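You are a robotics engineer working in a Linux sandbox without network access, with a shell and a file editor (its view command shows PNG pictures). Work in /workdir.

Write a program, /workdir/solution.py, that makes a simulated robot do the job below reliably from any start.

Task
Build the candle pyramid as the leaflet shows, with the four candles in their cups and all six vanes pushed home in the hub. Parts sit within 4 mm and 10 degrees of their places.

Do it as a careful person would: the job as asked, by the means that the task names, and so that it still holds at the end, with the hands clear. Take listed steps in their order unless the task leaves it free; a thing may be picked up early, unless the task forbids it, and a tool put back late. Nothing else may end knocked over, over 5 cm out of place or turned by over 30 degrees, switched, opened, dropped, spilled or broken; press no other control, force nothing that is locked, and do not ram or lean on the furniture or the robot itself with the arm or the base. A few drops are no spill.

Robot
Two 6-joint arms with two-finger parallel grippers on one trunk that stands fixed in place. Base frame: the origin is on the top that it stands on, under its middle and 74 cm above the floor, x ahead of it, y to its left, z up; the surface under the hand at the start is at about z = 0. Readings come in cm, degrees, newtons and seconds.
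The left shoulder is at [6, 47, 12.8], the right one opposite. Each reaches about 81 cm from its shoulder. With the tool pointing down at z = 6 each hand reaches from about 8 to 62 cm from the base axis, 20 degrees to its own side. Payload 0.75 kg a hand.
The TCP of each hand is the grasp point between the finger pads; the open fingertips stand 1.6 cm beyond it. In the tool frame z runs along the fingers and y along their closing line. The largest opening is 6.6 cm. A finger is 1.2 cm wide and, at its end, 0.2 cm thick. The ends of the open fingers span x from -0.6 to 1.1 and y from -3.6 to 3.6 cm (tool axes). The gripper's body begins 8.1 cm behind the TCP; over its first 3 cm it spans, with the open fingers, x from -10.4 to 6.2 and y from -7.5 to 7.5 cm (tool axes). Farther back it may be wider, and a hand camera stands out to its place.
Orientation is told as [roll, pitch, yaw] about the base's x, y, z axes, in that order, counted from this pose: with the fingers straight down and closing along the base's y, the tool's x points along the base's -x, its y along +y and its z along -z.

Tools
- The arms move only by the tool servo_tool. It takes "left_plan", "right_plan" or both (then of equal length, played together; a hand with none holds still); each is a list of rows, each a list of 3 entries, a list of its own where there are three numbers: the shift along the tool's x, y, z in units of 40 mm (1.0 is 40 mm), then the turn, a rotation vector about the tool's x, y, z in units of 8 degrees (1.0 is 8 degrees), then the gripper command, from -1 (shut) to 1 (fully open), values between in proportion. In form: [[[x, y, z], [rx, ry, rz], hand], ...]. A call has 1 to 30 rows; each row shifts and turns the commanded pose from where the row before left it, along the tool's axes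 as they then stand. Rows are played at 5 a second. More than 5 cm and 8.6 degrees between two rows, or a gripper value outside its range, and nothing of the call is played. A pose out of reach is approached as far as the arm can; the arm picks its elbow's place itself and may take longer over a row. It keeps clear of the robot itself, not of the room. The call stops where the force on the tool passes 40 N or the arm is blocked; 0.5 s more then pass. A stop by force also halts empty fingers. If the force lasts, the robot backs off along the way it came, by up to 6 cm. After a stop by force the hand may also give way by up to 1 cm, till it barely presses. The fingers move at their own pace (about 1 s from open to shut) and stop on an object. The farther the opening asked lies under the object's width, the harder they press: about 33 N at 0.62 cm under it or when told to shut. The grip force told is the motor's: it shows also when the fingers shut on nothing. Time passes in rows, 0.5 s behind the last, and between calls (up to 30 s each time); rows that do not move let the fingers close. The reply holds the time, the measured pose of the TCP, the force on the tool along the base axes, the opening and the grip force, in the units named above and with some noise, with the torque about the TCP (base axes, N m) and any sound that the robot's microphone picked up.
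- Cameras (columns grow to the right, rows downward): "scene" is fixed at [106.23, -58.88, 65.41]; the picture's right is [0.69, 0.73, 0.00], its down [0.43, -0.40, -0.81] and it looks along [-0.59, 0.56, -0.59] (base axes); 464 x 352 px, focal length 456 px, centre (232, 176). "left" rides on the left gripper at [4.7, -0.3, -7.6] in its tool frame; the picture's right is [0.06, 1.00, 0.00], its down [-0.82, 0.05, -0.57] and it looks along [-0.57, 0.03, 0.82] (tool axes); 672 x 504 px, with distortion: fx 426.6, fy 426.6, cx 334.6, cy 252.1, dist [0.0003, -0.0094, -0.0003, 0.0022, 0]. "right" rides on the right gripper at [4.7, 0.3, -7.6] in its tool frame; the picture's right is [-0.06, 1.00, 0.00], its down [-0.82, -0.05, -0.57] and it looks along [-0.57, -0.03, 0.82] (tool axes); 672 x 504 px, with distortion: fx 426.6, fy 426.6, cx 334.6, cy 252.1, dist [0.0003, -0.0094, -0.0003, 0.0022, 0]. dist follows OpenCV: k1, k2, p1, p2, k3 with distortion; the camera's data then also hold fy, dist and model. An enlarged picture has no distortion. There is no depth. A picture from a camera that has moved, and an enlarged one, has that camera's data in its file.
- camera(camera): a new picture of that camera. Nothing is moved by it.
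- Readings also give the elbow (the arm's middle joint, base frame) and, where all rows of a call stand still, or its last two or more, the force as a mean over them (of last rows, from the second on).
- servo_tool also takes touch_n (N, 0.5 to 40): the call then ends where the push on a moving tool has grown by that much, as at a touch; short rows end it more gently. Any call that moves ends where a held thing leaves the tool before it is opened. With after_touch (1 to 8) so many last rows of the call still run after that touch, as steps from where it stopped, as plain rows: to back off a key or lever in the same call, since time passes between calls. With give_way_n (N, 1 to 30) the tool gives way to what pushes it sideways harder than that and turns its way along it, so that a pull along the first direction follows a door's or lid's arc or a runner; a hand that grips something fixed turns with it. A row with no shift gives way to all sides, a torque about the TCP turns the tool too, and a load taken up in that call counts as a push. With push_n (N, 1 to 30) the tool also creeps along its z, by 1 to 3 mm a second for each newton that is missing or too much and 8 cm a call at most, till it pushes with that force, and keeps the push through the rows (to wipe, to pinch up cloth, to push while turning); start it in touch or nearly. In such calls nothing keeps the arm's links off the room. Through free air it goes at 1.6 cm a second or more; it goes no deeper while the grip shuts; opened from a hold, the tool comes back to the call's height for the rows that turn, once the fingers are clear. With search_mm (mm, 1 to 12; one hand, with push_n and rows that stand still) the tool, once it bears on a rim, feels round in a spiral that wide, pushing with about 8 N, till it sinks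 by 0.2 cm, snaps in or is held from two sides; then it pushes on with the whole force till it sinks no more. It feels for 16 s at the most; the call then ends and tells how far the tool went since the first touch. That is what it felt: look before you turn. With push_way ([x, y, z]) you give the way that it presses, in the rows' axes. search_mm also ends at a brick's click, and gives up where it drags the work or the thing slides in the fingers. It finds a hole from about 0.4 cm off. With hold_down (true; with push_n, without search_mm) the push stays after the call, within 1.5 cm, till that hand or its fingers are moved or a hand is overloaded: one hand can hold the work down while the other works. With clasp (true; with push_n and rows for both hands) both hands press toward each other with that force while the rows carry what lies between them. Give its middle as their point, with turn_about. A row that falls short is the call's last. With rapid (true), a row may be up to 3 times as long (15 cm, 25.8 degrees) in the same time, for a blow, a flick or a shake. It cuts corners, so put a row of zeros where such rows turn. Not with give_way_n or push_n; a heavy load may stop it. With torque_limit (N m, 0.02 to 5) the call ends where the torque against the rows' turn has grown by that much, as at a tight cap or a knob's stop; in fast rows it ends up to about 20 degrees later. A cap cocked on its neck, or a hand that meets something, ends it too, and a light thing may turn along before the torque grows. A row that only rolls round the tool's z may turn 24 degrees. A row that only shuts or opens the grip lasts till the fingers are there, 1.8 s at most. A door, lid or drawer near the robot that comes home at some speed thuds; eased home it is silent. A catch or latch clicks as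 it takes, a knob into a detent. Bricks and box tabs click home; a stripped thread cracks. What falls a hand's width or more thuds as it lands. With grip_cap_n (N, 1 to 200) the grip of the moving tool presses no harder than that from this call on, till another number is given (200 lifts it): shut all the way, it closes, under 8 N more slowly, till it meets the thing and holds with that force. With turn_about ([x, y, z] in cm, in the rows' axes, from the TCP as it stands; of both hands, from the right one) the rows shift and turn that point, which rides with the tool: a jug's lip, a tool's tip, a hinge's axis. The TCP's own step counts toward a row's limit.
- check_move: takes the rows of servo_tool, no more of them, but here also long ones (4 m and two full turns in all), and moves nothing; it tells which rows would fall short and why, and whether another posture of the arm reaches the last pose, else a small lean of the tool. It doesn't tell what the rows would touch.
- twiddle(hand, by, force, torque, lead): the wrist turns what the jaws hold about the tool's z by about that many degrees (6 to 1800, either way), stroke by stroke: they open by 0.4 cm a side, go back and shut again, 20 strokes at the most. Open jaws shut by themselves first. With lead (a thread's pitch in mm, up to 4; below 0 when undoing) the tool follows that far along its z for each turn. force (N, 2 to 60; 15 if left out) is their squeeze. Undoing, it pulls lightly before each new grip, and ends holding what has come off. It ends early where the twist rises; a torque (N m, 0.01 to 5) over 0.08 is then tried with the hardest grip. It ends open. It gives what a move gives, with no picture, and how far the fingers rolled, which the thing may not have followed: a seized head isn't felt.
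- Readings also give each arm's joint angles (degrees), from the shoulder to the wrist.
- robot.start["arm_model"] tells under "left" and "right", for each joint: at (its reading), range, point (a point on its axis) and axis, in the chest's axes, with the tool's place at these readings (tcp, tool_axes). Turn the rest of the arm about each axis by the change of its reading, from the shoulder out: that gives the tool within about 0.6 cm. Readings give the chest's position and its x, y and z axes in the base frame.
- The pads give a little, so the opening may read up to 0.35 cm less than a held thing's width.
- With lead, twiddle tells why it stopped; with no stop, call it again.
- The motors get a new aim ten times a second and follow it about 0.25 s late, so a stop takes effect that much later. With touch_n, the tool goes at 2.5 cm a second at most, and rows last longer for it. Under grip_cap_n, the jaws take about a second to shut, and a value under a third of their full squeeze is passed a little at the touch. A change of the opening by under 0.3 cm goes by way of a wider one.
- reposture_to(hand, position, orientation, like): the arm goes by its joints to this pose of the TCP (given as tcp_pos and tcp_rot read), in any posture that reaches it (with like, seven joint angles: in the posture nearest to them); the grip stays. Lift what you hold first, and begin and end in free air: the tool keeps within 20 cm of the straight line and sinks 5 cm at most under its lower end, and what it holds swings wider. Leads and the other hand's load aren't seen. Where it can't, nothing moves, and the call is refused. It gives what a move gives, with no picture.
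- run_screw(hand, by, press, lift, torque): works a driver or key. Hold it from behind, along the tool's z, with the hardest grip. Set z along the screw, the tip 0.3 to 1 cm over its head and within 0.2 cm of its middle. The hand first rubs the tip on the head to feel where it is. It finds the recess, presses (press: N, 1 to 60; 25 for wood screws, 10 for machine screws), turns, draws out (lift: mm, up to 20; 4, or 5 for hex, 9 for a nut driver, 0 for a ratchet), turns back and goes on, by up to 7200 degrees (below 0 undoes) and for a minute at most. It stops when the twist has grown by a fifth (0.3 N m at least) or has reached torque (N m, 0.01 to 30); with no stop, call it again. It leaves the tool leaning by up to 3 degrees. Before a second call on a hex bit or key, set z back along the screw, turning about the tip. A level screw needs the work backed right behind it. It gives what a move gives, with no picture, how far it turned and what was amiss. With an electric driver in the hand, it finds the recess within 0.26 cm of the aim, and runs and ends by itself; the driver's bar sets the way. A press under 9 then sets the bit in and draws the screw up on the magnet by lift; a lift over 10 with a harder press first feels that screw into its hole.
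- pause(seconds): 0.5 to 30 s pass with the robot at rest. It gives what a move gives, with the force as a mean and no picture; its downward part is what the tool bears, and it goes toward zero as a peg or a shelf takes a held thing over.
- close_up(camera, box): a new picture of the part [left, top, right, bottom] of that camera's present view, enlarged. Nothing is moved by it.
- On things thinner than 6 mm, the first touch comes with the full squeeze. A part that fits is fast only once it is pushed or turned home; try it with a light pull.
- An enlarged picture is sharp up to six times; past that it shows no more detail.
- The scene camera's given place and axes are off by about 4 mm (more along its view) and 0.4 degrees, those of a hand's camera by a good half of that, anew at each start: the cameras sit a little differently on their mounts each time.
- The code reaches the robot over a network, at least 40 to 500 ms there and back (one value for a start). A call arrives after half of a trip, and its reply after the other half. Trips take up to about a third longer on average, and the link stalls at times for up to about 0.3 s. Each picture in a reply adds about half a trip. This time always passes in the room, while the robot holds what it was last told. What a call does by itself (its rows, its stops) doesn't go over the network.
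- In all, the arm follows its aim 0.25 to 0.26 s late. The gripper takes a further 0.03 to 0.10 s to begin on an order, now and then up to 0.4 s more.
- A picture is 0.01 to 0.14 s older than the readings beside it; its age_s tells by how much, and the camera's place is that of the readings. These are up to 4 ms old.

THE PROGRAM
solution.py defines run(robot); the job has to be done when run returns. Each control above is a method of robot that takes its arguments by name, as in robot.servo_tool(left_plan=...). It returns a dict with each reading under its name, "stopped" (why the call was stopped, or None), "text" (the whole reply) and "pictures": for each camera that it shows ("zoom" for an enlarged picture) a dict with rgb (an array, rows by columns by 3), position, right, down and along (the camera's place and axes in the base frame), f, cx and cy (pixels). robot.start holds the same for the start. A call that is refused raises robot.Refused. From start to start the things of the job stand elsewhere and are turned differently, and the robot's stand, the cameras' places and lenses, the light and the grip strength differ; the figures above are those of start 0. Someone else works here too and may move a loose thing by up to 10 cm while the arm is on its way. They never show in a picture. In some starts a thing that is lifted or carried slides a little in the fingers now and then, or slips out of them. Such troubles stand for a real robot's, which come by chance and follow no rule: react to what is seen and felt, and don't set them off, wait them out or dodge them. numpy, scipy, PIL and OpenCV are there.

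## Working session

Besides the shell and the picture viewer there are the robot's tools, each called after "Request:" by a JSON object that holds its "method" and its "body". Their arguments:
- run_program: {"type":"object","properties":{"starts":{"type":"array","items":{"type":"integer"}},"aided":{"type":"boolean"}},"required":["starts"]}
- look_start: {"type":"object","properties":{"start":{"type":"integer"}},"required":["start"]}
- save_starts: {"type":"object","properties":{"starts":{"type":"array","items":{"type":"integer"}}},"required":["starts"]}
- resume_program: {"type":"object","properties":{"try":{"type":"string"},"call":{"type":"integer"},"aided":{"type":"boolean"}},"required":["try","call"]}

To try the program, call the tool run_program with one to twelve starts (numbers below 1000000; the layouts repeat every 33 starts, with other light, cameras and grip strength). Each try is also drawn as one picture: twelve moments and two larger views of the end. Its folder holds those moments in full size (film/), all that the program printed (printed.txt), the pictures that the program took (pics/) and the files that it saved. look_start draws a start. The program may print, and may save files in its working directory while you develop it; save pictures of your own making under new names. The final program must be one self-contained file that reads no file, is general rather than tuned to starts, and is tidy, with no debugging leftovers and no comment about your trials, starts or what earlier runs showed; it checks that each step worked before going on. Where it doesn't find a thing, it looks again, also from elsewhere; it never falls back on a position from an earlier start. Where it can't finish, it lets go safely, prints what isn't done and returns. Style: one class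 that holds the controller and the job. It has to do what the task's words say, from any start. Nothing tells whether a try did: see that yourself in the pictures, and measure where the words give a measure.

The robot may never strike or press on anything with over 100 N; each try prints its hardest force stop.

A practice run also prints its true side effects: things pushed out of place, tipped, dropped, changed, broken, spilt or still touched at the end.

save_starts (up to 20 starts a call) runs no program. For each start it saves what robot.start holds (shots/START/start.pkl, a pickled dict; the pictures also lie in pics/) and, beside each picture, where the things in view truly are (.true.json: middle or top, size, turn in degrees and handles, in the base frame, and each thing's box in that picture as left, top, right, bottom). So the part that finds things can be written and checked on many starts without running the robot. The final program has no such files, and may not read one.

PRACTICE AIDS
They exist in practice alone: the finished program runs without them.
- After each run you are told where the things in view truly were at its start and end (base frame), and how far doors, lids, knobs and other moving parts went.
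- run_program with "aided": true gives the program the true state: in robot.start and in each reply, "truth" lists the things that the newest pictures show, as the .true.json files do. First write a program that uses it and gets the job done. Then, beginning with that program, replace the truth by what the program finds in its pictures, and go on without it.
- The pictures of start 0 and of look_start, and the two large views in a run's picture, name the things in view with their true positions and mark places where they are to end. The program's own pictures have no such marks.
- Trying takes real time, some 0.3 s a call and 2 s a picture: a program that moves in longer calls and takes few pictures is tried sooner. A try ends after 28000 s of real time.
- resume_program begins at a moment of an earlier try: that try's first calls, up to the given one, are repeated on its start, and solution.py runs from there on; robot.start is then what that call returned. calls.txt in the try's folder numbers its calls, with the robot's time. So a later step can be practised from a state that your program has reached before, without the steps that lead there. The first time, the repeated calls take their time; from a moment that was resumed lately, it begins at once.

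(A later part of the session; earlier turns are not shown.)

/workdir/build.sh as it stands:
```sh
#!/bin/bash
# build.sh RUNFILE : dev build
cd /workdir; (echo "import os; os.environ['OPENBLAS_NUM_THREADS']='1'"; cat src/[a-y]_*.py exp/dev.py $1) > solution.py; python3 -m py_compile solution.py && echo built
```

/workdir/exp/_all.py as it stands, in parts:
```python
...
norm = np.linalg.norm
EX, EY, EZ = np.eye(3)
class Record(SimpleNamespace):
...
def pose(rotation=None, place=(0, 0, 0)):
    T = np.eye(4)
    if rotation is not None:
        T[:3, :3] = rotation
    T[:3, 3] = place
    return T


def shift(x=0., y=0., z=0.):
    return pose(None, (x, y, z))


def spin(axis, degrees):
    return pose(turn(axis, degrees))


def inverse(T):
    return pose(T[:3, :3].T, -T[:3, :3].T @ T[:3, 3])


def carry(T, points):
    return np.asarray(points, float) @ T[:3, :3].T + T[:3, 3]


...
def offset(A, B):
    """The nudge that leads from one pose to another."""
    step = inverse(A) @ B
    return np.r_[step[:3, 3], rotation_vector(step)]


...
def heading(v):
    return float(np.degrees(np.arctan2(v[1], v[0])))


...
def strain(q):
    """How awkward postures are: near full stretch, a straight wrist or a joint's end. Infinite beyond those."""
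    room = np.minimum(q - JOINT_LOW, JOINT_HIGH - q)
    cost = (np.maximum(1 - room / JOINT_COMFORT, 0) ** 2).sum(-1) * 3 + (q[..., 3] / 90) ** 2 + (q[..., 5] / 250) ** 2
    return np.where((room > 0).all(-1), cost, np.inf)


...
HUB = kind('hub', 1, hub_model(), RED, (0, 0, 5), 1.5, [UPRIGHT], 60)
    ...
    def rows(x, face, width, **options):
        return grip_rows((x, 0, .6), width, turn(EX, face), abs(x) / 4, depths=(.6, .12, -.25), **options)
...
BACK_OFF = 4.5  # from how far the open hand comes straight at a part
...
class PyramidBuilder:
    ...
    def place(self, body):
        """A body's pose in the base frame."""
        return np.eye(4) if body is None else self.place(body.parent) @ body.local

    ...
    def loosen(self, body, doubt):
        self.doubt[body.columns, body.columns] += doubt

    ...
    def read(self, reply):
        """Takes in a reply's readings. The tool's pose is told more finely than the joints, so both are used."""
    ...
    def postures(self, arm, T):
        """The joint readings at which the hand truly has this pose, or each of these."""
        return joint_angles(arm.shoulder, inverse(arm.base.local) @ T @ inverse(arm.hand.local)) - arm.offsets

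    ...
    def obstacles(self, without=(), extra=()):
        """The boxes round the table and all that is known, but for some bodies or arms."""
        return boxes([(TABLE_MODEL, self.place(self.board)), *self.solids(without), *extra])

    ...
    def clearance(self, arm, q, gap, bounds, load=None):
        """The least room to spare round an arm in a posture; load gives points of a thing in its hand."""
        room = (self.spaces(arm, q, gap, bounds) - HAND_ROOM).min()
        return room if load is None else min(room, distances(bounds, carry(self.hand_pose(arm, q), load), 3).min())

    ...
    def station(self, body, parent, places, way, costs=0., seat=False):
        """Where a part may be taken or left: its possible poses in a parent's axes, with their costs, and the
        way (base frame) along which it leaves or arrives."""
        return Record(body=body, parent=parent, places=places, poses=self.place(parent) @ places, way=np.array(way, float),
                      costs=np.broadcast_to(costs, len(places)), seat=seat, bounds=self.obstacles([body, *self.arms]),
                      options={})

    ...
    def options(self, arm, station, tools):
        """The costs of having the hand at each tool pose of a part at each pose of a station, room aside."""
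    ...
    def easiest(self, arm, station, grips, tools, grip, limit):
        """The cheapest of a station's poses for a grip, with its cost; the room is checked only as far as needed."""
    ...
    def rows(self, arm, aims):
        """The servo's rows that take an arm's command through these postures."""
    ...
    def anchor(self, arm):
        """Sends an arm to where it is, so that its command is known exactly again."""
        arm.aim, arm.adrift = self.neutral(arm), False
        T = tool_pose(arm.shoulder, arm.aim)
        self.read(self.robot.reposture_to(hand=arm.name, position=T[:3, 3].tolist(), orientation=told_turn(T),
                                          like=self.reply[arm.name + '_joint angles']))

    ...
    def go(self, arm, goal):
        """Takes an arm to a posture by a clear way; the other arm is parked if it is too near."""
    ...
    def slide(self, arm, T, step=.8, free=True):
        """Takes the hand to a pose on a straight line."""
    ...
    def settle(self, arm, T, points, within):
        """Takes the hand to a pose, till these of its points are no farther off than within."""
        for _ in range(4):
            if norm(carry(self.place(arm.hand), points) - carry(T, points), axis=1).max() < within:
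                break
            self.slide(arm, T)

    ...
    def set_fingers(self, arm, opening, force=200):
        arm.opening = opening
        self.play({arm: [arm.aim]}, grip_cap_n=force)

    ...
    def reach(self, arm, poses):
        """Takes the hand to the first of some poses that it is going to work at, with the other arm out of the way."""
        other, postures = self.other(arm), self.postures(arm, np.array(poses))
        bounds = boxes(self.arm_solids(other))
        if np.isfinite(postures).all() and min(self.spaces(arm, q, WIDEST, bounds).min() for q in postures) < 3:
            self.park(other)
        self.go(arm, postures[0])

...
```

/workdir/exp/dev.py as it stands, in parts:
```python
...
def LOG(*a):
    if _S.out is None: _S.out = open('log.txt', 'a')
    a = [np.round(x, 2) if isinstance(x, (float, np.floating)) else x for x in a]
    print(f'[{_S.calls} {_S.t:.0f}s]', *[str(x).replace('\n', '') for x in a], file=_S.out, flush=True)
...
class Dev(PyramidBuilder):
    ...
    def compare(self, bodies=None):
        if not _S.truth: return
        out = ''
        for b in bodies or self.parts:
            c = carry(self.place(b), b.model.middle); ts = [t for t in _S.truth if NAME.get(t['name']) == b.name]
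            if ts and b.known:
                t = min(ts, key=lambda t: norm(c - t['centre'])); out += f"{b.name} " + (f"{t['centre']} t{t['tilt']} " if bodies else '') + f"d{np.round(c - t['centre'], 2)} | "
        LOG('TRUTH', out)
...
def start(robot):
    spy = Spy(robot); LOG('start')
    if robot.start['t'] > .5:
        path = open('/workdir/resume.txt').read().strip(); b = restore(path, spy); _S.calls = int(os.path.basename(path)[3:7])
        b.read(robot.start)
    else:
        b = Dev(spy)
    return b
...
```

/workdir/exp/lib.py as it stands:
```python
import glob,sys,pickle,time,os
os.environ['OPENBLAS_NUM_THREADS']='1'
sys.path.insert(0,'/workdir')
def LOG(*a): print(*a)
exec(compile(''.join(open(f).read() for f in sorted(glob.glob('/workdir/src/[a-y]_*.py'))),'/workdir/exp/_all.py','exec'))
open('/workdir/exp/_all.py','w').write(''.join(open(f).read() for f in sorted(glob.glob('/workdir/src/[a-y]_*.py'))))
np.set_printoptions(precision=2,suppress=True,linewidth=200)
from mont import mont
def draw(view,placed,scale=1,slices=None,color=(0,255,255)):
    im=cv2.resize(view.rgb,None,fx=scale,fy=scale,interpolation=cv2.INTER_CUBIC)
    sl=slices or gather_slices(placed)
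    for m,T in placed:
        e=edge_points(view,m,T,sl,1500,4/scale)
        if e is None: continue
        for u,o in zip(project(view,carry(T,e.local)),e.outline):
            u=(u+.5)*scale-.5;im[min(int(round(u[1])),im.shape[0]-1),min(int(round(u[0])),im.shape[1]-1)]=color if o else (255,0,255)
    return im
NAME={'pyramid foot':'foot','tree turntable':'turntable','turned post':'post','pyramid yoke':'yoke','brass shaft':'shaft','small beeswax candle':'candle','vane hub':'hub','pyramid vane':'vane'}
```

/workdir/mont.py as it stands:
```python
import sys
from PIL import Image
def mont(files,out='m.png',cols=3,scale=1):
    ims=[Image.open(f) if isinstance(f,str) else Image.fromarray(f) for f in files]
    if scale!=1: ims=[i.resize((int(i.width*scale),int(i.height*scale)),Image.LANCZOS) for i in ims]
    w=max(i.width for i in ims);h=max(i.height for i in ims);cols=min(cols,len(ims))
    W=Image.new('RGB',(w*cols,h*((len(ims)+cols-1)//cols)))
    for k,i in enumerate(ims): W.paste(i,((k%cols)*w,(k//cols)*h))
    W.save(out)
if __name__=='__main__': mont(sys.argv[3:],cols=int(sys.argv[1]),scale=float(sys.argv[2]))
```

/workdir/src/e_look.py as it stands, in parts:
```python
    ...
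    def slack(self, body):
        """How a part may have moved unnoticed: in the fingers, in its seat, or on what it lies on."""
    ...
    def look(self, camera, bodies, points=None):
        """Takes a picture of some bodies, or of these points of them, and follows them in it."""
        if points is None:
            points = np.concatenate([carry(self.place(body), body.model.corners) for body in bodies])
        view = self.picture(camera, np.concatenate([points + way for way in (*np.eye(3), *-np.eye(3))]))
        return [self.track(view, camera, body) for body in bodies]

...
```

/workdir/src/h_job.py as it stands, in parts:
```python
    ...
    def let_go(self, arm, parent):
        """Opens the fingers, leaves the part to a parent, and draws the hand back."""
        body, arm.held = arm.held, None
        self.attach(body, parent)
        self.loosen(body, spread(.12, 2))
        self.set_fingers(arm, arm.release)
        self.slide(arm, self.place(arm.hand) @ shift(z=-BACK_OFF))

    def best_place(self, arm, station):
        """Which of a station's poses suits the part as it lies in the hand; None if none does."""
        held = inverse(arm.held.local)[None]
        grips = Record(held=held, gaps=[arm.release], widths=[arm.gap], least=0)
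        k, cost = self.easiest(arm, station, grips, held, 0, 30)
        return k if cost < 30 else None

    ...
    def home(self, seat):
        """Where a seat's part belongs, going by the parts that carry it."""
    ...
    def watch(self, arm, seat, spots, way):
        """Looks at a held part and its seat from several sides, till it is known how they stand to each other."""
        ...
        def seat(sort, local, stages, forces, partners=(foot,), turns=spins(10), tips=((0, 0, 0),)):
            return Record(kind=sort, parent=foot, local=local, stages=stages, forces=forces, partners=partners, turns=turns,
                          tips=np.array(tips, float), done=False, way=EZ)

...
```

```bash
cd /workdir; cat src/h_job.py exp/dev.py exp/run1.py exp/run3.py exp/ck.py
```

```text
    # ------------------------------------------------------------ handling a part

    def confirm(self, body, cameras):
        """Looks whether a loose part is where it is thought to be, and round about if it is not."""
        axes = twists(inverse(self.place(body)) @ shift(*carry(self.place(body), body.model.middle)))
        self.loosen(body, axes @ spread((.25, .25, .02), (.3, .3, 2.5)) @ axes.T)
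        seen = [self.look(camera, [body])[0] for camera in cameras]
        if True not in seen:
            body.known = False
        return body.known

    def take(self, plan):
        """Picks a part up as planned. False if it is no longer where the plan has it."""
        arm, body = plan.arm, plan.start.body
        grips, planned = body.kind.grips, self.place(body)
        tool, held = plan.start.places[plan.first] @ grips.poses[plan.grip], grips.held[plan.grip]
        arm.opening = grips.gaps[plan.grip]
        self.reach(arm, [planned @ tool @ shift(z=-back) for back in (BACK_OFF, 0)])
        if not self.confirm(body, (arm.camera, self.scene)):
            return False
        hand = self.place(body) @ tool
        moved = offset(planned @ tool, hand)
        if norm(moved[:3]) > 1 or norm(moved[3:]) > .17:
            return False
        tips = np.array([(.4, 0, 1.7)])
        self.settle(arm, hand @ shift(z=-BACK_OFF), tips, .3)
        self.slide(arm, hand)
        self.settle(arm, hand, tips, .16)
        self.set_fingers(arm, 0, GRIP_FORCE.get(body.name, 200))
        LOG('gripped', body.name, arm.gap, grips.widths[plan.grip], self.reply[arm.name + '_finger_force'])
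        axes = twists(held)
        self.put(body, arm.hand, inverse(held), axes @ spread((.2, .03, .2), (2, 4, 2)) @ axes.T)
        arm.held, arm.release = body, grips.gaps[plan.grip]
        self.slide(arm, shift(*plan.start.way) @ self.place(arm.hand))
        self.look(arm.camera, [body])
        return True

    def let_go(self, arm, parent):
        """Opens the fingers, leaves the part to a parent, and draws the hand back."""
        body, arm.held = arm.held, None
        self.attach(body, parent)
        self.loosen(body, spread(.12, 2))
        self.set_fingers(arm, arm.release)
        self.slide(arm, self.place(arm.hand) @ shift(z=-BACK_OFF))

    def best_place(self, arm, station):
        """Which of a station's poses suits the part as it lies in the hand; None if none does."""
        held = inverse(arm.held.local)[None]
        grips = Record(held=held, gaps=[arm.release], widths=[arm.gap], least=0)
        k, cost = self.easiest(arm, station, grips, held, 0, 30)
        return k if cost < 30 else None

    def put_down(self, arm, station):
        body, T = arm.held, station.poses[self.best_place(arm, station)]
        self.reach(arm, [shift(z=height) @ T @ inverse(body.local) for height in (3, 0)])
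        self.look(arm.camera, [body])
        self.look(self.scene, [body])
        self.slide(arm, shift(z=.5) @ T @ inverse(body.local))
        self.slide(arm, shift(z=-.25) @ T @ inverse(body.local), .3, free=False)
        self.let_go(arm, self.board)

    def home(self, seat):
        """Where a seat's part belongs, going by the parts that carry it."""
        foot, _, *posts, yoke, shaft = (self.place(body) for body in self.parts[:6])
        T = self.place(seat.parent) @ seat.local

        def upper(T, length, back):
            return max(carry(T, [(0, 0, back), (0, 0, length - back)]), key=lambda point: point[2])

        if seat.kind is YOKE:
            a, b = (upper(post, POST_LENGTH, TENON) for post in posts)
            return pose(tilt(T[:3, 0], (a - b) * np.sign((a - b) @ T[:3, 0])) @ T[:3, :3], (a + b) / 2)
        if seat.kind in (SHAFT, HUB):
            axis = carry(yoke, YOKE.model.middle) - carry(foot, (0, 0, 1.7))
            return pose(tilt(T[:3, 2], axis) @ T[:3, :3], T[:3, 3] if seat.kind is SHAFT else upper(shaft, SHAFT_LENGTH, 2.2))
        return T

    def watch(self, arm, seat, spots, way):
        """Looks at a held part and its seat from several sides, till it is known how they stand to each other."""
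        body, helper = arm.held, self.other(arm)
        bodies = [*seat.partners, body]
        points = np.concatenate([carry(self.place(body), body.model.corners), spots + 2, spots - 2])
        across = np.eye(3) - np.outer(way, way)
        self.loosen(body, self.slack(body) / 3)
        for camera in (arm.camera, self.scene):
            self.look(camera, bodies, points)
        tried = []
        for count in range(5):
            rates = np.c_[np.eye(3), -cross(spots.mean(0), np.eye(3)).T] @ (self.rates(body) - self.rates(seat.partners[0]))
            doubt = rates @ self.doubt @ rates.T
            if count and np.trace(across @ doubt) < (.045 + .008 * count) ** 2:
                LOG('doubt', np.sqrt(np.diag(doubt)))
                return
            views = self.viewpoints(helper, spots, bodies, doubt, way)
            q = next((q for q in views if all(travel(q - old) > 10 for old in tried)), helper.q)
            if travel(q - helper.q) > 4:
                self.go(helper, q)
            tried.append(q)
            self.look(helper.camera, bodies, points)
        raise Trouble(f'the {body.name} cannot be seen well enough at its seat')

    def insert(self, arm, seat, station):
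        body = arm.held
        spin_ = station.places[self.best_place(arm, station)]
        spin_ = inverse(self.home(seat)) @ self.place(station.parent) @ spin_

        def way():
            return self.home(seat)[:3, :3] @ seat.way

        def hand(height):
            return shift(*way() * height) @ self.home(seat) @ spin_ @ inverse(body.local)

        def tips():
            return carry(self.place(body) @ inverse(spin_), seat.tips)

        def miss():
            return carry(inverse(self.home(seat)), tips()) - seat.tips

        self.reach(arm, [hand(norm(station.way)), hand(0)])
        self.loosen(seat.partners[0], self.slack(seat.partners[0]) / 10)
        self.watch(arm, seat, tips(), way())
        for stage in seat.stages:
            for count in range(9):
                self.slide(arm, hand(stage + .4))
                if count in (3, 6) or (count == 0 and stage != seat.stages[0]):
                    self.watch(arm, seat, tips(), way())
                    self.slide(arm, hand(stage + .4))
                self.slide(arm, hand(stage - .7), .3, free=False)
                LOG('peck', stage, miss(), self.reply[arm.name + '_contact_force'])
                if (miss() @ seat.way).max() < stage - .35:
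                    break
        self.slide(arm, hand(-.2), .3, free=False)
        LOG('down', miss(), self.reply[arm.name + '_contact_force'])
        self.watch(arm, seat, tips(), way())
        LOG('in', miss())
        self.let_go(arm, seat.parent)
        body.seat = seat
        for camera in (self.scene, self.other(arm).camera):
            self.look(camera, [*seat.partners, body])
        LOG('left', offset(self.home(seat) @ spin_, self.place(body)))

    def fill(self, seat):
        body = max((body for body in self.parts if body.kind is seat.kind and body.known and not body.seat),
                   key=lambda body: self.place(body)[1, 3])
        for _ in range(4):
            start = self.station(body, body, seat.kind.alike, (0, 0, 3))
            goal = self.station(body, None, self.home(seat) @ seat.turns, (0, 0, seat.stages[0] + 1.5), seat=True)
            plan = self.plan_job(start, goal)
            LOG('plan', body.name, plan.arm.name, plan.cost, plan.goal is goal)
            if self.take(plan):
                if plan.goal is goal:
                    return self.insert(plan.arm, seat, goal)
                self.put_down(plan.arm, plan.goal)
            elif not body.known:
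                self.search(self.panorama(), self.scene, seat.kind, WORK_PLACE)

    def start_up(self):
        for arm in self.arms:
            self.park(arm)
        self.survey()
        foot = self.parts[0]
        for arm in self.arms:
            for count in range(2):
                if count:
                    self.go(arm, next(self.viewpoints(arm, self.place(foot)[None, :3, 3], [foot], np.eye(3))))
                view = self.picture(arm.camera)
                self.track(view, arm.camera, arm.hand)
                known = [body for body in self.parts if body.known]
                result = self.try_fit(view, arm.camera, self.board, known)
                LOG('group', result.score, result.parts, norm(result.z), result.sway)
                if result.score > .45:
                    self.take_fit(result)
                    for body in known:
                        self.track(view, arm.camera, body)

    def plan_seats(self):
        foot, turntable, *posts, yoke, shaft = self.parts[:6]

        def seat(sort, local, stages, forces, partners=(foot,), turns=spins(10), tips=((0, 0, 0),)):
            return Record(kind=sort, parent=foot, local=local, stages=stages, forces=forces, partners=partners, turns=turns,
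                          tips=np.array(tips, float), done=False, way=EZ)

        def far_first(places):
            return sorted(places, key=lambda T: -norm((self.place(foot) @ T)[:3, 3] - self.right.shoulder))

        self.seats = [seat(TURNTABLE, shift(z=1.6), [1], [])]
        self.seats += [seat(POST, T, [1.3], []) for T in far_first([shift(x, 0, 1.7) for x in (-POST_X, POST_X)])]
        self.seats += [seat(YOKE, shift(z=14.1), [1.3], [], posts, YOKE.alike, [(-POST_X, 0, 0), (POST_X, 0, 0)]),
                       seat(SHAFT, shift(z=1.7), [13.6, 4.3], [], (yoke, turntable, foot))]
        self.seats += [seat(CANDLE, T, [1.3], [], turns=CANDLE.alike) for T in far_first([shift(x, y, 1.7) for x, y in CUPS])]
        self.seats += [seat(HUB, shift(z=16.5), [2.2], [], (shaft, yoke))]


# ================================================================ DEV HARNESS
import io, pickle, time, os, sys, traceback, re
np.set_printoptions(precision=2, suppress=True, linewidth=220)
NAME={'pyramid foot':'foot','tree turntable':'turntable','turned post':'post','pyramid yoke':'yoke','brass shaft':'shaft','small beeswax candle':'candle','vane hub':'hub','pyramid vane':'vane'}
_S = Record(calls=0, t=0., out=None, pics=0, truth=None, t0=time.time())
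def LOG(*a):
    if _S.out is None: _S.out = open('log.txt', 'a')
    a = [np.round(x, 2) if isinstance(x, (float, np.floating)) else x for x in a]
    print(f'[{_S.calls} {_S.t:.0f}s]', *[str(x).replace('\n', '') for x in a], file=_S.out, flush=True)
def draw(view, placed, slices, scale=1, colors=None):
    im = cv2.resize(view.rgb, None, fx=scale, fy=scale, interpolation=cv2.INTER_CUBIC)
    for k, (m, T) in enumerate(placed):
        e = edge_points(view, m, T, slices, 1500, 4 / scale)
        if e is None: continue
        for u in project(view, carry(T, e.local)):
            u = (u + .5) * scale - .5
            im[min(int(round(u[1])), im.shape[0] - 1), min(int(round(u[0])), im.shape[1] - 1)] = colors[k] if colors else (0, 255, 255)
    return im
class Spy:
    def __init__(s, robot): s.r = robot; s.start = robot.start; s.Refused = robot.Refused
    def __getattr__(s, name):
        def call(**k):
            r = getattr(s.r, name)(**k); _S.calls += 1; _S.t = r.get('t', _S.t)
            if r.get('truth'): _S.truth = r['truth']
            extra = [l for l in r['text'].split('\n') if l.strip() and not re.match(r'(t:|left_|right_|chest|(left|right) joints allow|Picture|picture|hardest press|stops so far)', l)]
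            if name not in ('camera', 'close_up') and (extra or r['stopped']): LOG('TEXT', name, r['stopped'], ' | '.join(extra)[:400])
            return r
        return call
def _globals():
    g = {}
    for k in KINDS:
        g['k' + k.name] = k; g['m' + k.name] = k.model
    return g
class _P(pickle.Pickler):
    def persistent_id(s, o):
        if isinstance(o, Spy): return 'robot'
        if o is Record: return 'Record'
        if isinstance(o, Record):
            for n, v in _globals().items():
                if v is o: return n
def checkpoint(b, tag):
    d = dict(b.__dict__); d['reply'] = None
    with open(f'ck_{_S.calls:04d}_{tag}.pkl', 'wb') as f: _P(f).dump(d)
def restore(path, robot):
    class U(pickle.Unpickler):
        def persistent_load(s, n): return robot if n == 'robot' else Record if n == 'Record' else _globals()[n]
    b = Dev.__new__(Dev); b.__dict__.update(U(open(path, 'rb')).load())
    return b
class Dev(PyramidBuilder):
    def picture(self, camera, points=None):
        self.flush()
        q0 = [a.q for a in self.arms]
        v = super().picture(camera, points)
        for a, q in zip(self.arms, q0):
            if VERBOSE and np.abs(a.q - q).max() > .08: LOG('  crept', a.name, a.q - q)
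        _S.view = v, camera, [], _S.calls
        return v
    def flush(self):
        if getattr(_S, 'view', None) and _S.view[2]:
            v, c, L, n = _S.view; os.makedirs('ov', exist_ok=True)
            eye = inverse(self.place(c))
            if _S.calls == n:
                sl0 = gather_slices([(m, eye @ T) for m, T in self.solids([a for a in self.arms if a.camera is c]) + [(a.hand.model, self.place(a.hand)) for a in self.arms]])
                im = draw(v, [(b.model, self.relative(b, c)) for b, _, _ in L], sl0, 1, [{True: (0, 255, 255), False: (255, 0, 0), None: (255, 255, 0)}[r] for _, r, _ in L])
                cv2.imwrite(f'ov/{n:04d}_{c.name}.jpg', im[..., ::-1], [1, 93])
            LOG('  look', c.name, f'f{v.f:.0f}', ' '.join(t for *_, t in L))
        _S.view = None
    def try_fit(self, *a, **k):
        r = super().try_fit(*a, **k); _S.fits = getattr(_S, 'fits', [])[-3:] + [r]
        return r
    def take_fit(self, r):
        _S.taken = r; super().take_fit(r)
    def track(self, view, camera, body, *a, **k):
        _S.fits = []; ok = super().track(view, camera, body, *a, **k); r = _S.taken if ok else _S.fits[0]
        if getattr(_S, 'view', None) and r is not None:
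            pre = '' if r is _S.fits[0] else f'{_S.fits[0].score:.2f}>' + '>' * (_S.fits.index(r) - 1)
            _S.view[2].append((body, ok, f"{body.name[:4]}{ {True:'+',False:'-',None:'?'}[ok]}{pre}{r.score:.2f}/z{norm(r.z):.1f}/s{r.share:.1f}".replace('0.', '.')))
        return ok
    def look(self, *a, **k):
        r = super().look(*a, **k); self.flush(); return r
    def play(self, *a, **k):
        self.flush(); return super().play(*a, **k)
    def follow(self, arm, postures, *a, **k):
        q0 = arm.q
        super().follow(arm, postures, *a, **k)
        with open('moves.txt', 'a') as f: print(arm.side, int(k.get('free', a[-1] if a else True)), *np.round(np.r_[q0, postures[-2] if len(postures) > 1 else q0, postures[-1], arm.aim, arm.q], 3), file=f)
        if VERBOSE: LOG('  move', arm.name[0], len(postures), 'dq', np.round(postures[-1] - q0, 1), 'err', arm.q - postures[-1], 'tip', (tool_pose(arm.shoulder, arm.q) - tool_pose(arm.shoulder, postures[-1]))[:3, 3])
    def compare(self, bodies=None):
        if not _S.truth: return
        out = ''
        for b in bodies or self.parts:
            c = carry(self.place(b), b.model.middle); ts = [t for t in _S.truth if NAME.get(t['name']) == b.name]
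            if ts and b.known:
                t = min(ts, key=lambda t: norm(c - t['centre'])); out += f"{b.name} " + (f"{t['centre']} t{t['tilt']} " if bodies else '') + f"d{np.round(c - t['centre'], 2)} | "
        LOG('TRUTH', out)
    def watch(self, arm, seat, *a, **k):
        r = super().watch(arm, seat, *a, **k); self.compare([*seat.partners, arm.held]); return r
    def let_go(self, arm, *a, **k):
        _S.last = arm.held; return super().let_go(arm, *a, **k)
def start(robot):
    spy = Spy(robot); LOG('start')
    if robot.start['t'] > .5:
        path = open('/workdir/resume.txt').read().strip(); b = restore(path, spy); _S.calls = int(os.path.basename(path)[3:7])
        b.read(robot.start)
    else:
        b = Dev(spy)
    return b
VERBOSE = False
def run(robot):
    b = start(robot)
    try:
        if not hasattr(b, 'seats'):
            b.start_up(); b.flush(); b.compare(); b.plan_seats(); checkpoint(b, 'up')
        for n, seat in enumerate(b.seats[:10]):
            if not seat.done:
                b.fill(seat); seat.done = True; b.compare([p for p in b.parts if p.seat or p.kind is FOOT]); checkpoint(b, seat.kind.name)
                LOG('cpu', time.process_time(), 'real', time.time() - _S.t0)
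    except Exception:
        LOG(' // '.join(l.strip() for l in traceback.format_exc().split('\n') if '~~' not in l and '^^' not in l)[-700:]); print('FAILED')
def run(robot):
    b = start(robot)
    try:
        hub = b.parts[10]; seat = b.seat; arm = b.left; body = arm.held; R = b.right; station = b.goal
        spin_ = station.places[b.best_place(arm, station)]; spin_ = inverse(b.home(seat)) @ spin_
        way = lambda: b.home(seat)[:3, 0]
        hand = lambda h: shift(*way() * h) @ b.home(seat) @ spin_ @ inverse(body.local)
        tips = lambda: carry(b.place(body) @ inverse(spin_), seat.tips)
        def miss():
            return np.r_[(carry(inverse(b.home(seat)), tips()) - seat.tips)[0], np.degrees(offset(b.home(seat), b.place(body) @ inverse(spin_))[3:])]
        def see():
            b.loosen(hub, b.slack(hub) / 4); b.loosen(body, b.slack(body) / 4); pts = np.r_[tips() + 5, tips() - 5]
            for c in (b.scene, b.right.camera, arm.camera): b.look(c, [hub, body], pts)
            LOG('seen', miss(), 'hub', b.place(hub)[:3, 3], heading(b.place(hub)[:3, 0]), b.reply['left_contact_force'], b.reply['right_contact_force']); b.compare([hub, body])
        b.reach(arm, [hand(2.6), hand(0)])
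        b.watch(arm, seat, tips(), way())
        st = b.station(hub, hub, HUB.alike, (0, 0, .1)); st.bounds = b.obstacles([hub, R], b.arm_solids(arm, b.postures(arm, hand(0)))); g = HUB.grips
        costs = b.options(R, st, g.poses).costs[0] + g.costs; best = (19, None)
        for i in np.argsort(costs):
            if costs[i] > best[0]: break
            c = b.easiest(R, st, g, g.poses, i, 19)[1] + g.costs[i] + (g.widths[i] < 2) * 3
            if c < best[0]: best = c, i
        i = best[1]; T = b.place(hub) @ g.poses[i]; LOG('hold', best, g.widths[i], T[:3, 2], T[:3, 1], way())
        R.opening = g.gaps[i]; b.go(R, b.postures(R, T @ shift(z=-BACK_OFF))); see()
        T = b.place(hub) @ g.poses[i]; b.slide(R, T); b.settle(R, T, np.array([(.4, 0, 1.7)]), .15)
        b.set_fingers(R, 0); LOG(R.gap); see(); b.attach(hub, R.hand); checkpoint(b, 'held')
        for attempt in range(8):
            b.slide(arm, hand(1.7)); b.slide(arm, hand(.8), .3, free=False); LOG('peck', miss())
            if miss()[0] < 1.1:
                see()
                if miss()[0] < 1.1: break
        b.slide(arm, hand(-.1), .3, free=False); LOG('push', miss()); see()
        for n in (2, 5, 10):
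            row = b.rows(arm, [arm.aim])
            r = b.read(b.robot.servo_tool(left_plan=row * 5, push_n=n, push_way=(-way() @ b.place(arm.hand)[:3, :3]).tolist()))
            LOG(n, r['left_contact_force'], r['right_contact_force'], arm.q - arm.aim); see()
        b.anchor(arm); see(); b.let_go(arm, hub); body.seat = seat; see()
    except Exception:
        LOG(' // '.join(l.strip() for l in traceback.format_exc().split('\n') if '~~' not in l and '^^' not in l)[-700:]); print('FAILED')
from lib import *
import lib,io
exec(open('/workdir/exp/dev.py').read().replace("def LOG(*a):","def _LOG(*a):"),lib.__dict__)
from lib import *
def load(path):
    return lib.restore(path,None)
```

View /workdir/start0/pics/000_scene.png

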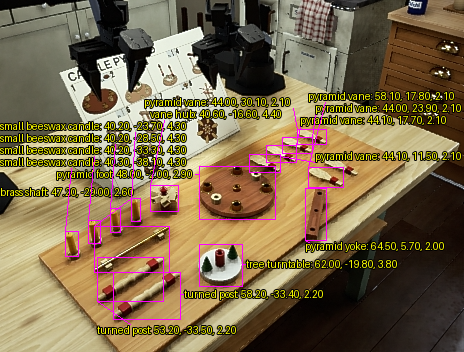

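```bash
cd /workdir; ls runs | tail -8; ls runs/022_start0 runs/022_start0/pics | head -60; cat runs/022_start0/log.txt | cut -c1-260 | tail -60; cat shots/0/pics/*scene.true.json | head -c 2500
```

```text
019_start0
019_start3
020_start0
020_start3
021_start0
022_start0
023_start0
024_start0
runs/022_start0:
calls.txt
ck_0252_pushed.pkl
ck_0257_left.pkl
film
film.png
log.txt
moves.txt
ov
pics
printed.txt
solution.py

runs/022_start0/pics:
238_left.json
238_left.png
242_left.json
242_left.png
243_zoom.json
243_zoom.png
245_zoom.json
245_zoom.png
247_zoom.json
247_zoom.png
249_zoom.json
249_zoom.png
250_zoom.json
250_zoom.png
251_left.json
251_left.png
262_zoom.json
262_zoom.png
263_zoom.json
263_zoom.png
264_left.json
264_left.png
271_zoom.json
271_zoom.png
272_zoom.json
272_zoom.png
273_left.json
273_left.png
275_zoom.json
275_zoom.png
276_zoom.json
276_zoom.png
277_left.json
277_left.png
279_zoom.json
279_zoom.png
280_zoom.json
280_zoom.png
282_left.json
282_left.png
284_zoom.json
284_zoom.png
285_zoom.json
285_zoom.png
286_left.json
286_left.png
[213 354s]   look scene f2401 hub+.82/z.9/s.6 vane+.95/z2.4/s.9
[214 354s]   look right f688 hub+.75/z1.0/s.5 vane+.84/z.7/s.8
[215 354s]   look left f427 hub+.86/z1.1/s.8 vane+.95/z1.4/s.6
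[215 354s] seen [ 1.6  -0.   -0.04  0.22  0.28  0.3 ] hub [47.95 -2.17 17.73] 109.24 [-9.2, 9.2, -4.0]
[215 354s] TRUTH hub [48.0, -2.1, 20.6] t0 d[-0.06 -0.09  0.13] | vane [43.2, -7.8, 21.8] t82 d[-0.15 -0.14  0.1 ] | 
[216 357s] hover [ 1.63 -0.03 -0.07 -0.19  0.18 -0.19]
[217 358s] hover [ 1.58 -0.21 -0.29 -0.34  0.01 -0.32]
[218 359s] hover [ 1.65  0.17  0.24  0.38 -0.12  0.07]
[219 360s] hover [ 1.44 -0.55 -0.69 -1.    0.21 -0.02]
[220 361s] hover [ 1.66  0.16  0.37  0.32 -0.11 -0.23]
[221 362s] hover [ 1.54 -0.15 -0.29 -0.21  0.03  0.19]
[222 363s] hover [1.56 0.04 0.06 0.   0.11 0.02]
[223 364s] hover [ 1.59 -0.02 -0.01 -0.15 -0.04 -0.04]
[224 365s] peck [ 0.91 -0.04 -0.08 -0.25  0.   -0.06]
[225 365s]   look scene f2404 hub+.79/z2.0/s.6 vane+.86/z1.1/s.8
[226 365s]   look right f699 hub+.75/z1.1/s.5 vane+.87/z1.5/s.7
[227 365s]   look left f427 hub+.91/z1.0/s.7 vane+.93/z1.2/s.5
[227 365s] seen [ 1.33 -0.11 -0.14 -0.34  0.55 -0.4 ] hub [48.24 -1.9  17.74] 109.44 [12.6, -12.7, 4.5]
[227 365s] TRUTH hub [48.3, -1.8, 20.6] t1 d[-0.06 -0.09  0.14] | vane [43.6, -7.2, 21.7] t82 d[-0.13 -0.21  0.07] | 
[228 368s] hover [ 1.49 -0.11  0.01 -0.03 -0.06  0.14]
[229 369s] hover [ 1.52  0.13 -0.06  0.23 -0.03 -0.08]
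[230 370s] hover [ 1.46 -0.1  -0.21 -0.3   0.07  0.42]
[231 371s] hover [ 1.59  0.28  0.55  0.43 -0.09 -0.21]
[232 372s] hover [ 1.38  0.04 -0.01  0.04  0.3  -0.1 ]
[233 373s] peck [ 0.99  0.03 -0.08 -0.   -0.1  -0.19]
[234 373s]   look scene f2401 hub+.84/z.9/s.6 vane+.91/z2.0/s.8
[235 373s]   look right f704 hub+.75/z1.1/s.5 vane+.85/z1.6/s.8
[236 373s]   look left f427 hub+.37>.76/z2.2/s.5 vane+.89/z1.0/s.4
[236 373s] seen [ 0.63  0.04 -0.09  0.39 -0.5  -0.07] hub [47.97 -2.09 17.81] 109.42 [12.9, -12.5, 5.5]
[236 373s] TRUTH hub [48.0, -2.1, 20.6] t0 d[-0.02 -0.01  0.21] | vane [43.8, -6.9, 21.8] t82 d[-0.05 -0.26  0.09] | 
[237 376s] push 0.6 [ 0.48 -0.05 -0.06  0.18 -0.11  0.14]
[238 376s]   look scene f2405 hub+.80/z.7/s.6 vane+.91/z1.7/s.8
[239 376s]   look right f710 hub+.74/z.8/s.5 vane+.86/z1.6/s.7
[240 376s]   look left f427 hub+.84/z2.2/s.5 vane+.92/z1.0/s.4
[240 376s] seen [ 0.47 -0.02  0.   -0.18  0.2   0.31] hub [48.02 -2.15 17.73] 109.15 [-9.2, 10.4, -4.7]
[240 376s] TRUTH hub [48.0, -2.1, 20.6] t0 d[ 0.01 -0.05  0.13] | vane [43.9, -6.8, 21.7] t82 d[-0.08 -0.21  0.12] | 
[241 379s] push 0.2 [ 0.3  -0.05 -0.09 -0.14 -0.12 -0.08]
[242 379s]   look scene f2405 hub+.83/z1.2/s.6 vane+.82>.91/z1.1/s.8
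[243 379s]   look right f712 hub+.73/z1.0/s.4 vane+.81/z1.0/s.7
[244 379s]   look left f427 hub+.84/z2.6/s.5 vane+.88/z1.2/s.4
[244 379s] seen [ 0.36 -0.05 -0.04  0.46 -0.71 -0.94] hub [48.06 -1.98 17.71] 110.42 [8.9, -9.5, 2.7]
[244 379s] TRUTH hub [48.1, -2.0, 20.6] t0 d[-0.03 -0.01  0.11] | vane [44.1, -6.6, 21.6] t82 d[-0.13 -0.22  0.14] | 
[245 382s] push -0.1 [-0.01 -0.03  0.05  0.14 -0.09 -0.37]
[246 382s]   look scene f2406 hub+.79/z.7/s.6 vane+.90/z1.6/s.7
[247 382s]   look right f722 hub+.69/z.9/s.4 vane+.87/z1.8/s.7
[248 382s]   look left f427 hub+.87/z2.0/s.5 vane+.89/z1.0/s.3
[248 382s] seen [ 0.07 -0.04  0.01 -0.32  1.1   0.4 ] hub [48.15 -1.99 17.73] 109.03 [-9.6, 11.0, -5.0]
[248 382s] TRUTH hub [48.2, -1.9, 20.6] t1 d[-0.04 -0.08  0.13] | vane [44.3, -6.4, 21.6] t82 d[-0.07 -0.15  0.14] | 
[249 385s] push -0.4 [-0.29 -0.13  0.09 -0.16  0.13 -0.02]
[250 385s]   look scene f2412 hub+.81/z1.6/s.6 vane+.87/z.8/s.7
[251 385s]   look right f731 hub+.72/z1.4/s.4 vane+.84/z1.3/s.7
[252 385s]   look left f427 hub+.77>.86/z.4/s.4 vane+.88/z.7/s.3
[252 385s] seen [ 0.12 -0.03 -0.06 -0.28  1.04  0.05] hub [48.29 -1.62 17.73] 108.48 [13.1, -12.2, 4.8]
[252 385s] TRUTH hub [48.3, -1.5, 20.6] t1 d[ 0.01 -0.07  0.13] | vane [44.4, -6.0, 21.7] t82 d[-0.07 -0.14  0.07] | 
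[255 390s]   look scene f2412 hub+.85/z2.7/s.5 vane+.95/z2.2/s.9
[256 390s]   look right f731 hub+.76/z1.2/s.5 vane+.82/z1.4/s.8
[257 390s]   look left f427 hub+.82/z3.0/s.5 vane+.93/z3.1/s.5
[257 390s] seen [ 0.13  0.    0.05  0.66  4.58 -2.91] hub [47.97 -2.   17.72] 107.75 [3.2, -4.0, -1.1]
[257 390s] TRUTH hub [48.0, -2.0, 20.6] t1 d[-0.08 -0.06  0.11] | vane [43.9, -6.4, 21.1] t89 d[-0.13 -0.17  0.14] | 
[257 390s] TRUTH hub [48.0, -2.0, 20.6] t1 d[-0.08 -0.06  0.11] | vane [43.9, -6.4, 21.1] t89 d[-0.13 -0.17  0.14] | shaft [48.0, -2.0, 11.5] t0 d[ 0.08 -0.26 -0.07] | yoke [48.1, -2.0, 16.1] t0 d[-0.09 -0.17  0.14] | foot [48.0, -2.0, 2.9] t0 d[ 0.08 -0.17  0
{"time_s": 0.0, "things": [{"name": "pyramid foot", "centre": [48.0, -2.0, 2.9], "size": [17.3, 17.3, 3.0], "yaw": 90.0, "tilt": 0, "foot_top_z": [1.4, 4.4], "box": [199, 166, 275, 219]}, {"name": "tree turntable", "centre": [62.0, -19.8, 3.8], "size": [8.0, 8.0, 4.8], "yaw": 80.0, "tilt": 0, "foot_top_z": [1.4, 6.2], "box": [199, 244, 242, 286]}, {"name": "turned post", "centre": [53.2, -33.5, 2.2], "size": [1.6, 1.6, 13.7], "yaw": 29.0, "tilt": 90, "foot_top_z": [1.4, 3.0], "box": [97, 257, 163, 301]}, {"name": "turned post", "centre": [58.2, -33.4, 2.2], "size": [1.6, 1.6, 13.7], "yaw": 29.0, "tilt": 90, "foot_top_z": [1.4, 3.0], "box": [113, 272, 180, 319]}, {"name": "pyramid yoke", "centre": [64.5, 5.7, 2.0], "size": [15.6, 2.4, 1.2], "yaw": 121.0, "tilt": 0, "foot_top_z": [1.4, 2.6], "box": [305, 188, 326, 240]}, {"name": "brass shaft", "centre": [47.2, -29.0, 2.6], "size": [0.8, 0.8, 17.0], "yaw": -180.0, "tilt": 90, "foot_top_z": [2.1, 3.1], "box": [94, 226, 169, 272]}, {"name": "small beeswax candle", "centre": [40.3, -38.1, 4.3], "size": [1.4, 1.4, 5.8], "yaw": 90.0, "tilt": 0, "foot_top_z": [1.4, 7.2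], "box": [65, 231, 78, 256]}, {"name": "small beeswax candle", "centre": [40.2, -33.3, 4.3], "size": [1.4, 1.4, 5.8], "yaw": 90.0, "tilt": 0, "foot_top_z": [1.4, 7.2], "box": [88, 220, 100, 243]}, {"name": "small beeswax candle", "centre": [40.2, -28.5, 4.3], "size": [1.4, 1.4, 5.8], "yaw": 90.0, "tilt": 0, "foot_top_z": [1.4, 7.2], "box": [110, 208, 120, 232]}, {"name": "small beeswax candle", "centre": [40.2, -23.7, 4.3], "size": [1.4, 1.4, 5.8], "yaw": 90.0, "tilt": 0, "foot_top_z": [1.4, 7.2], "box": [131, 198, 140, 221]}, {"name": "vane hub", "centre": [40.6, -16.6, 4.4], "size": [5.9, 5.9, 6.0], "yaw": 90.0, "tilt": 0, "foot_top_z": [1.4, 7.4], "box": [150, 185, 178, 211]}, {"name": "pyramid vane", "centre": [44.1, 11.5, 2.1], "size": [3.0, 1.4, 9.0], "yaw": 90.0, "tilt": 90, "foot_top_z": [1.4, 2.8], "box": [249, 154, 280, 172]}, {"name": "pyramid vane", "centre": [44.1, 17.7, 2.1], "size": [3.0, 1.4, 9.0], "yaw": 90.0, "tilt": 90, "foot_top_z": [1.4, 2.8], "box": [266, 145, 296, 162]}, {"name": "pyramid vane", "centre": [44.0, 23.9, 2.1], "size": [3.0, 1.4, 9.0], "yaw": 90.0, "tilt": 90, "foot_top_z": [1.4, 2.8], "box": [282, 137, 312, 153]}, {"name": "pyramid vane", "centre": [44.0, 30.1, 2.1], "size": [3.0, 1.4, 9.0], "yaw": 90.0, "tilt": 90, "foot_top_z": [1.4, 2.8], "box": [297, 129, 326, 144]}, {"name": "pyramid vane", "centre": [58.1, 
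```

```bash
cd /workdir; ls runs/022_start0/pics/*.png | tr '\n' ' '; python3 mont.py 3 0.9 runs/022_start0/pics/250_zoom.png runs/022_start0/pics/251_left.png runs/022_start0/pics/262_zoom.png runs/022_start0/pics/263_zoom.png runs/022_start0/pics/285_zoom.png runs/022_start0/pics/284_zoom.png
```

```text
runs/022_start0/pics/238_left.png runs/022_start0/pics/242_left.png runs/022_start0/pics/243_zoom.png runs/022_start0/pics/245_zoom.png runs/022_start0/pics/247_zoom.png runs/022_start0/pics/249_zoom.png runs/022_start0/pics/250_zoom.png runs/022_start0/pics/251_left.png runs/022_start0/pics/262_zoom.png runs/022_start0/pics/263_zoom.png runs/022_start0/pics/264_left.png runs/022_start0/pics/271_zoom.png runs/022_start0/pics/272_zoom.png runs/022_start0/pics/273_left.png runs/022_start0/pics/275_zoom.png runs/022_start0/pics/276_zoom.png runs/022_start0/pics/277_left.png runs/022_start0/pics/279_zoom.png runs/022_start0/pics/280_zoom.png runs/022_start0/pics/282_left.png runs/022_start0/pics/284_zoom.png runs/022_start0/pics/285_zoom.png runs/022_start0/pics/286_left.png runs/022_start0/pics/288_zoom.png runs/022_start0/pics/289_zoom.png runs/022_start0/pics/290_left.png runs/022_start0/pics/293_zoom.png runs/022_start0/pics/294_zoom.png runs/022_start0/pics/295_left.png 
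```

View /workdir/m.png

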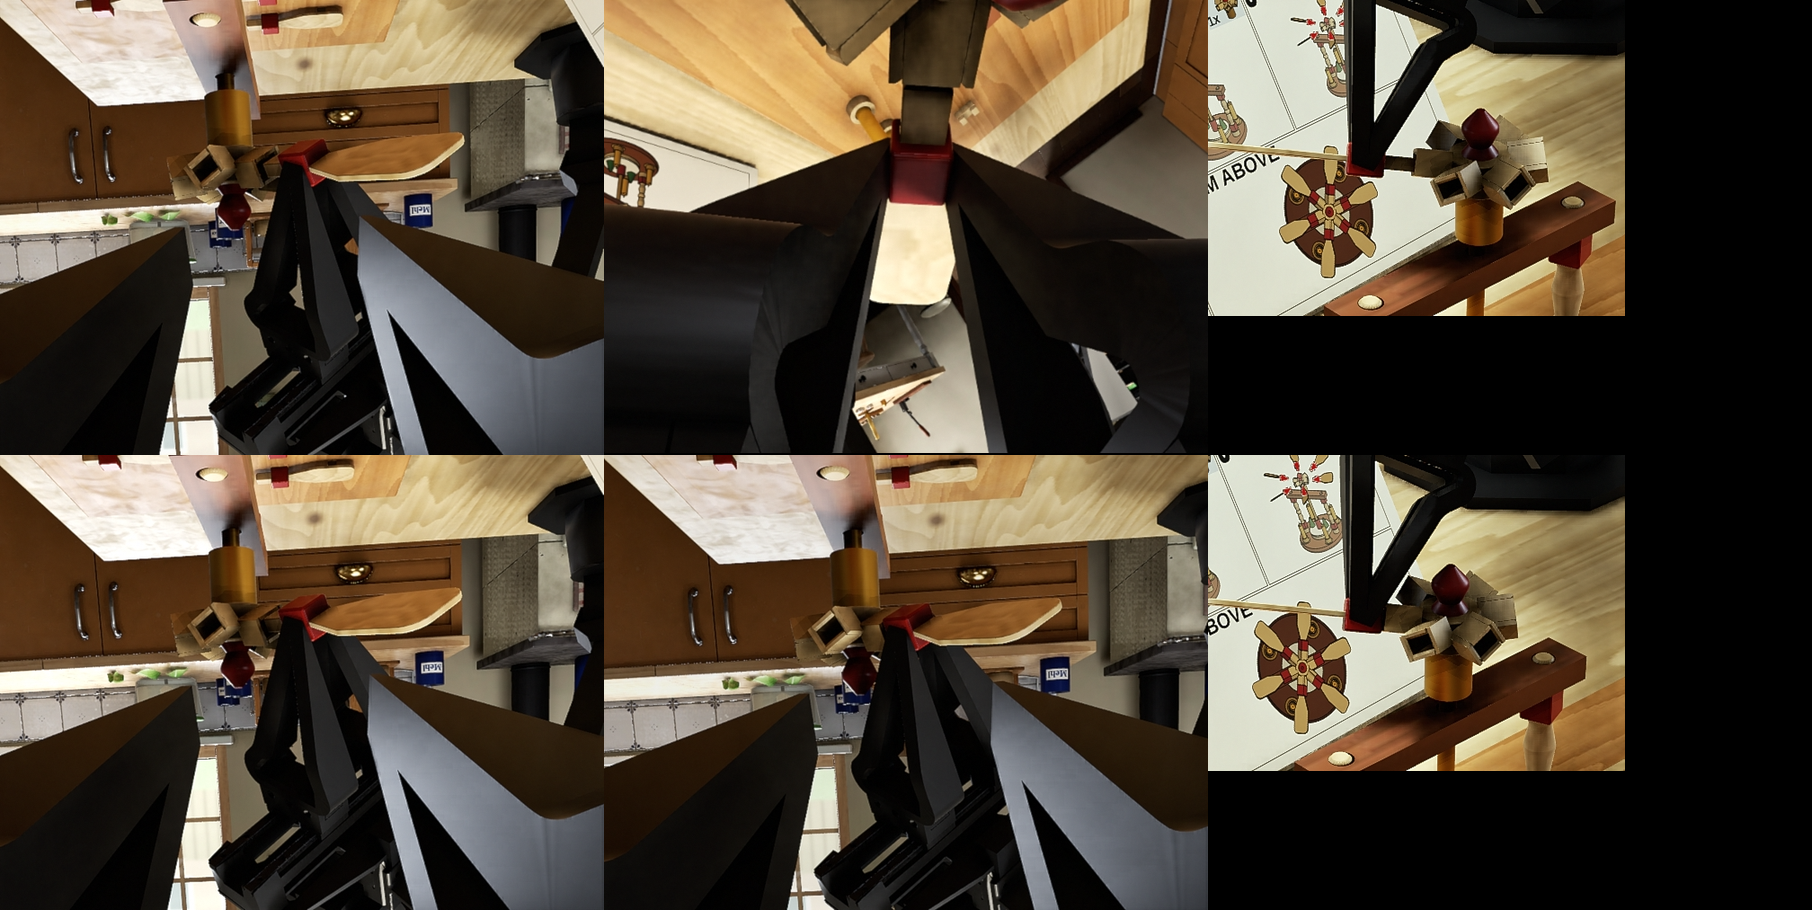

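```bash
cd /workdir; cat exp/run2.py | head -30; cat > exp/run3.py <<'EOF'
def run(robot):
    b = start(robot)
    try:
        hub = b.parts[10]; seat = b.seat; arm = L = b.left; body = arm.held; R = b.right; station = b.goal
        spin_ = station.places[b.best_place(arm, station)]; spin_ = inverse(b.home(seat)) @ spin_
        way = lambda: b.home(seat)[:3, 0]
        hand = lambda h: shift(*way() * h) @ b.home(seat) @ spin_ @ inverse(body.local)
        tips = lambda: carry(b.place(body) @ inverse(spin_), seat.tips)
        def miss():
            return np.r_[(carry(inverse(b.home(seat)), tips()) - seat.tips)[0], np.degrees(offset(b.home(seat), b.place(body) @ inverse(spin_))[3:])]
        def see(tag=''):
            b.loosen(hub, b.slack(hub) / 4); b.loosen(body, b.slack(body) / 4); pts = np.r_[tips() + 5, tips() - 5]
            for c in (b.scene, b.right.camera, b.left.camera): b.look(c, [hub, body], pts)
            LOG('seen', tag, miss(), 'hub', b.place(hub)[:3, 3], heading(b.place(hub)[:3, 0]), b.reply['left_contact_force'], b.reply['right_contact_force']); b.compare([hub, body])
        b.reach(arm, [hand(2.6), hand(0)])
        b.watch(arm, seat, tips(), way())
        for attempt in range(10):
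            b.slide(arm, hand(1.9)); b.slide(arm, hand(1.5), .3, free=False)
            if norm(miss()[1:3]) > .12: LOG('hover', miss()); continue
            b.slide(arm, hand(.8), .3, free=False); LOG('peck', miss())
            see()
            if miss()[0] < 1.1: break
        b.slide(arm, hand(0.), .3, free=False); LOG('push', miss()); see()
        best = None
        for flip in (0, 180):
            for a in (0, 15, -15, 30, -30):
                T = b.place(body) @ shift(7.2) @ spin(EZ, a) @ pose(np.array([[0, 0, -1], [-1, 0, 0], [0, 1, 0.]])) @ spin(EZ, flip) @ shift(-.37)
                c = strain(b.postures(R, T)) + strain(b.postures(R, T @ shift(z=-4))) + abs(a) / 30
                cl = b.clearance(R, b.postures(R, T), 1.5, b.obstacles([R, body])) if np.isfinite(c) else -1
                LOG(flip, a, c, cl, b.postures(R, T))
                if cl > 0 and (best is None or c < best[0]): best = c, inverse(b.place(body)) @ T
        R.opening = 1.6; b.go(R, b.postures(R, b.place(body) @ best[1] @ shift(z=-4))); see('near')
        T = b.place(body) @ best[1]; b.slide(R, T); b.settle(R, T, np.array([(.4, 0, 1.7)]), .15)
        b.set_fingers(R, 0); LOG('gap', R.gap); see('both')
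        b.let_go(L, R.hand); R.held = body; R.release = 1.6; see('left off')
        st = b.station(hub, hub, HUB.alike, (0, 0, .1)); st.bounds = b.obstacles([hub, L]); g = HUB.grips
        costs = b.options(L, st, g.poses).costs[0] + g.costs; best = (19, None)
        for i in np.argsort(costs):
            if costs[i] > best[0]: break
            c = b.easiest(L, st, g, g.poses, i, 19)[1] + g.costs[i] + 3 * abs((b.place(hub) @ g.poses[i])[:3, 1] @ way())
            if c < best[0]: best = c, i
        i = best[1]; T = b.place(hub) @ g.poses[i]; LOG('hold', best, g.widths[i], T[:3, 2], T[:3, 1], way())
        L.opening = g.gaps[i]; b.go(L, b.postures(L, T @ shift(z=-BACK_OFF))); see()
        T = b.place(hub) @ g.poses[i]; b.slide(L, T); b.settle(L, T, np.array([(.4, 0, 1.7)]), .15)
        b.set_fingers(L, 0); LOG(L.gap); see('held')
        for n in (2, 5, 10, 15):
            row = b.rows(R, [R.aim])
            r = b.read(b.robot.servo_tool(right_plan=row * 6, push_n=n, push_way=(-way() @ b.place(R.hand)[:3, :3]).tolist()))
            LOG(n, r['left_contact_force'], r['right_contact_force'], r['left_tcp_pos'], r['right_tcp_pos']); see(n)
        b.anchor(R); see('eased'); b.let_go(R, hub); body.seat = seat; see('free')
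        b.set_fingers(L, g.gaps[i]); see('all free')
    except Exception:
        LOG(' // '.join(l.strip() for l in traceback.format_exc().split('\n') if '~~' not in l and '^^' not in l)[-700:]); print('FAILED')
EOF
./build.sh exp/run3.py; cat resume.txt
```

```text
def run(robot):
    global VERBOSE; VERBOSE = False
    b = start(robot); a = b.right; R = []; rnd = np.random.default_rng(int(robot.start['right_tcp_pos'][0]*100))
    try:
        b.park(b.left)
        for trial in range(7):
            T = pose(aim(rnd.uniform(20, 70), rnd.uniform(20, 45), rnd.choice([0, 0, 160])), (rnd.uniform(44, 54), rnd.uniform(-8, 4), 20))
            if not strain(b.postures(a, T)) < 3: continue
            tip = carry(inverse(T), T[:3, 3] - (0, 0, 11.5 if trial % 2 else 4))[None]
            b.go(a, b.postures(a, shift(z=1.5) @ T))
            for mode in 'ABC':
                if mode != 'A': b.slide(a, shift(z=1.5) @ T)
                b.slide(a, shift(z=.5) @ T); E = []
                for h in (.5, .35, .2, .05, -.1, -.25):
                    E.append((carry(b.place(a.hand), tip) - carry(shift(z=h) @ T, tip))[0])
                    if h > -.2: b.creep(a, shift(z=h - .15) @ T, tip, EZ, mode == 'C', mode != 'A')
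                E = np.array(E); LOG(trial, mode, norm(E[:, :2], axis=1), E[:, 2], np.degrees(norm(offset(b.place(a.hand), T)[3:])))
        LOG(a.bias)
    except Exception:
        LOG(traceback.format_exc().replace('\n', ' // ')[-900:]); print('FAILED')
built
/workdir/runs/021_start0/ck_0203_vanetaken.pkl
```

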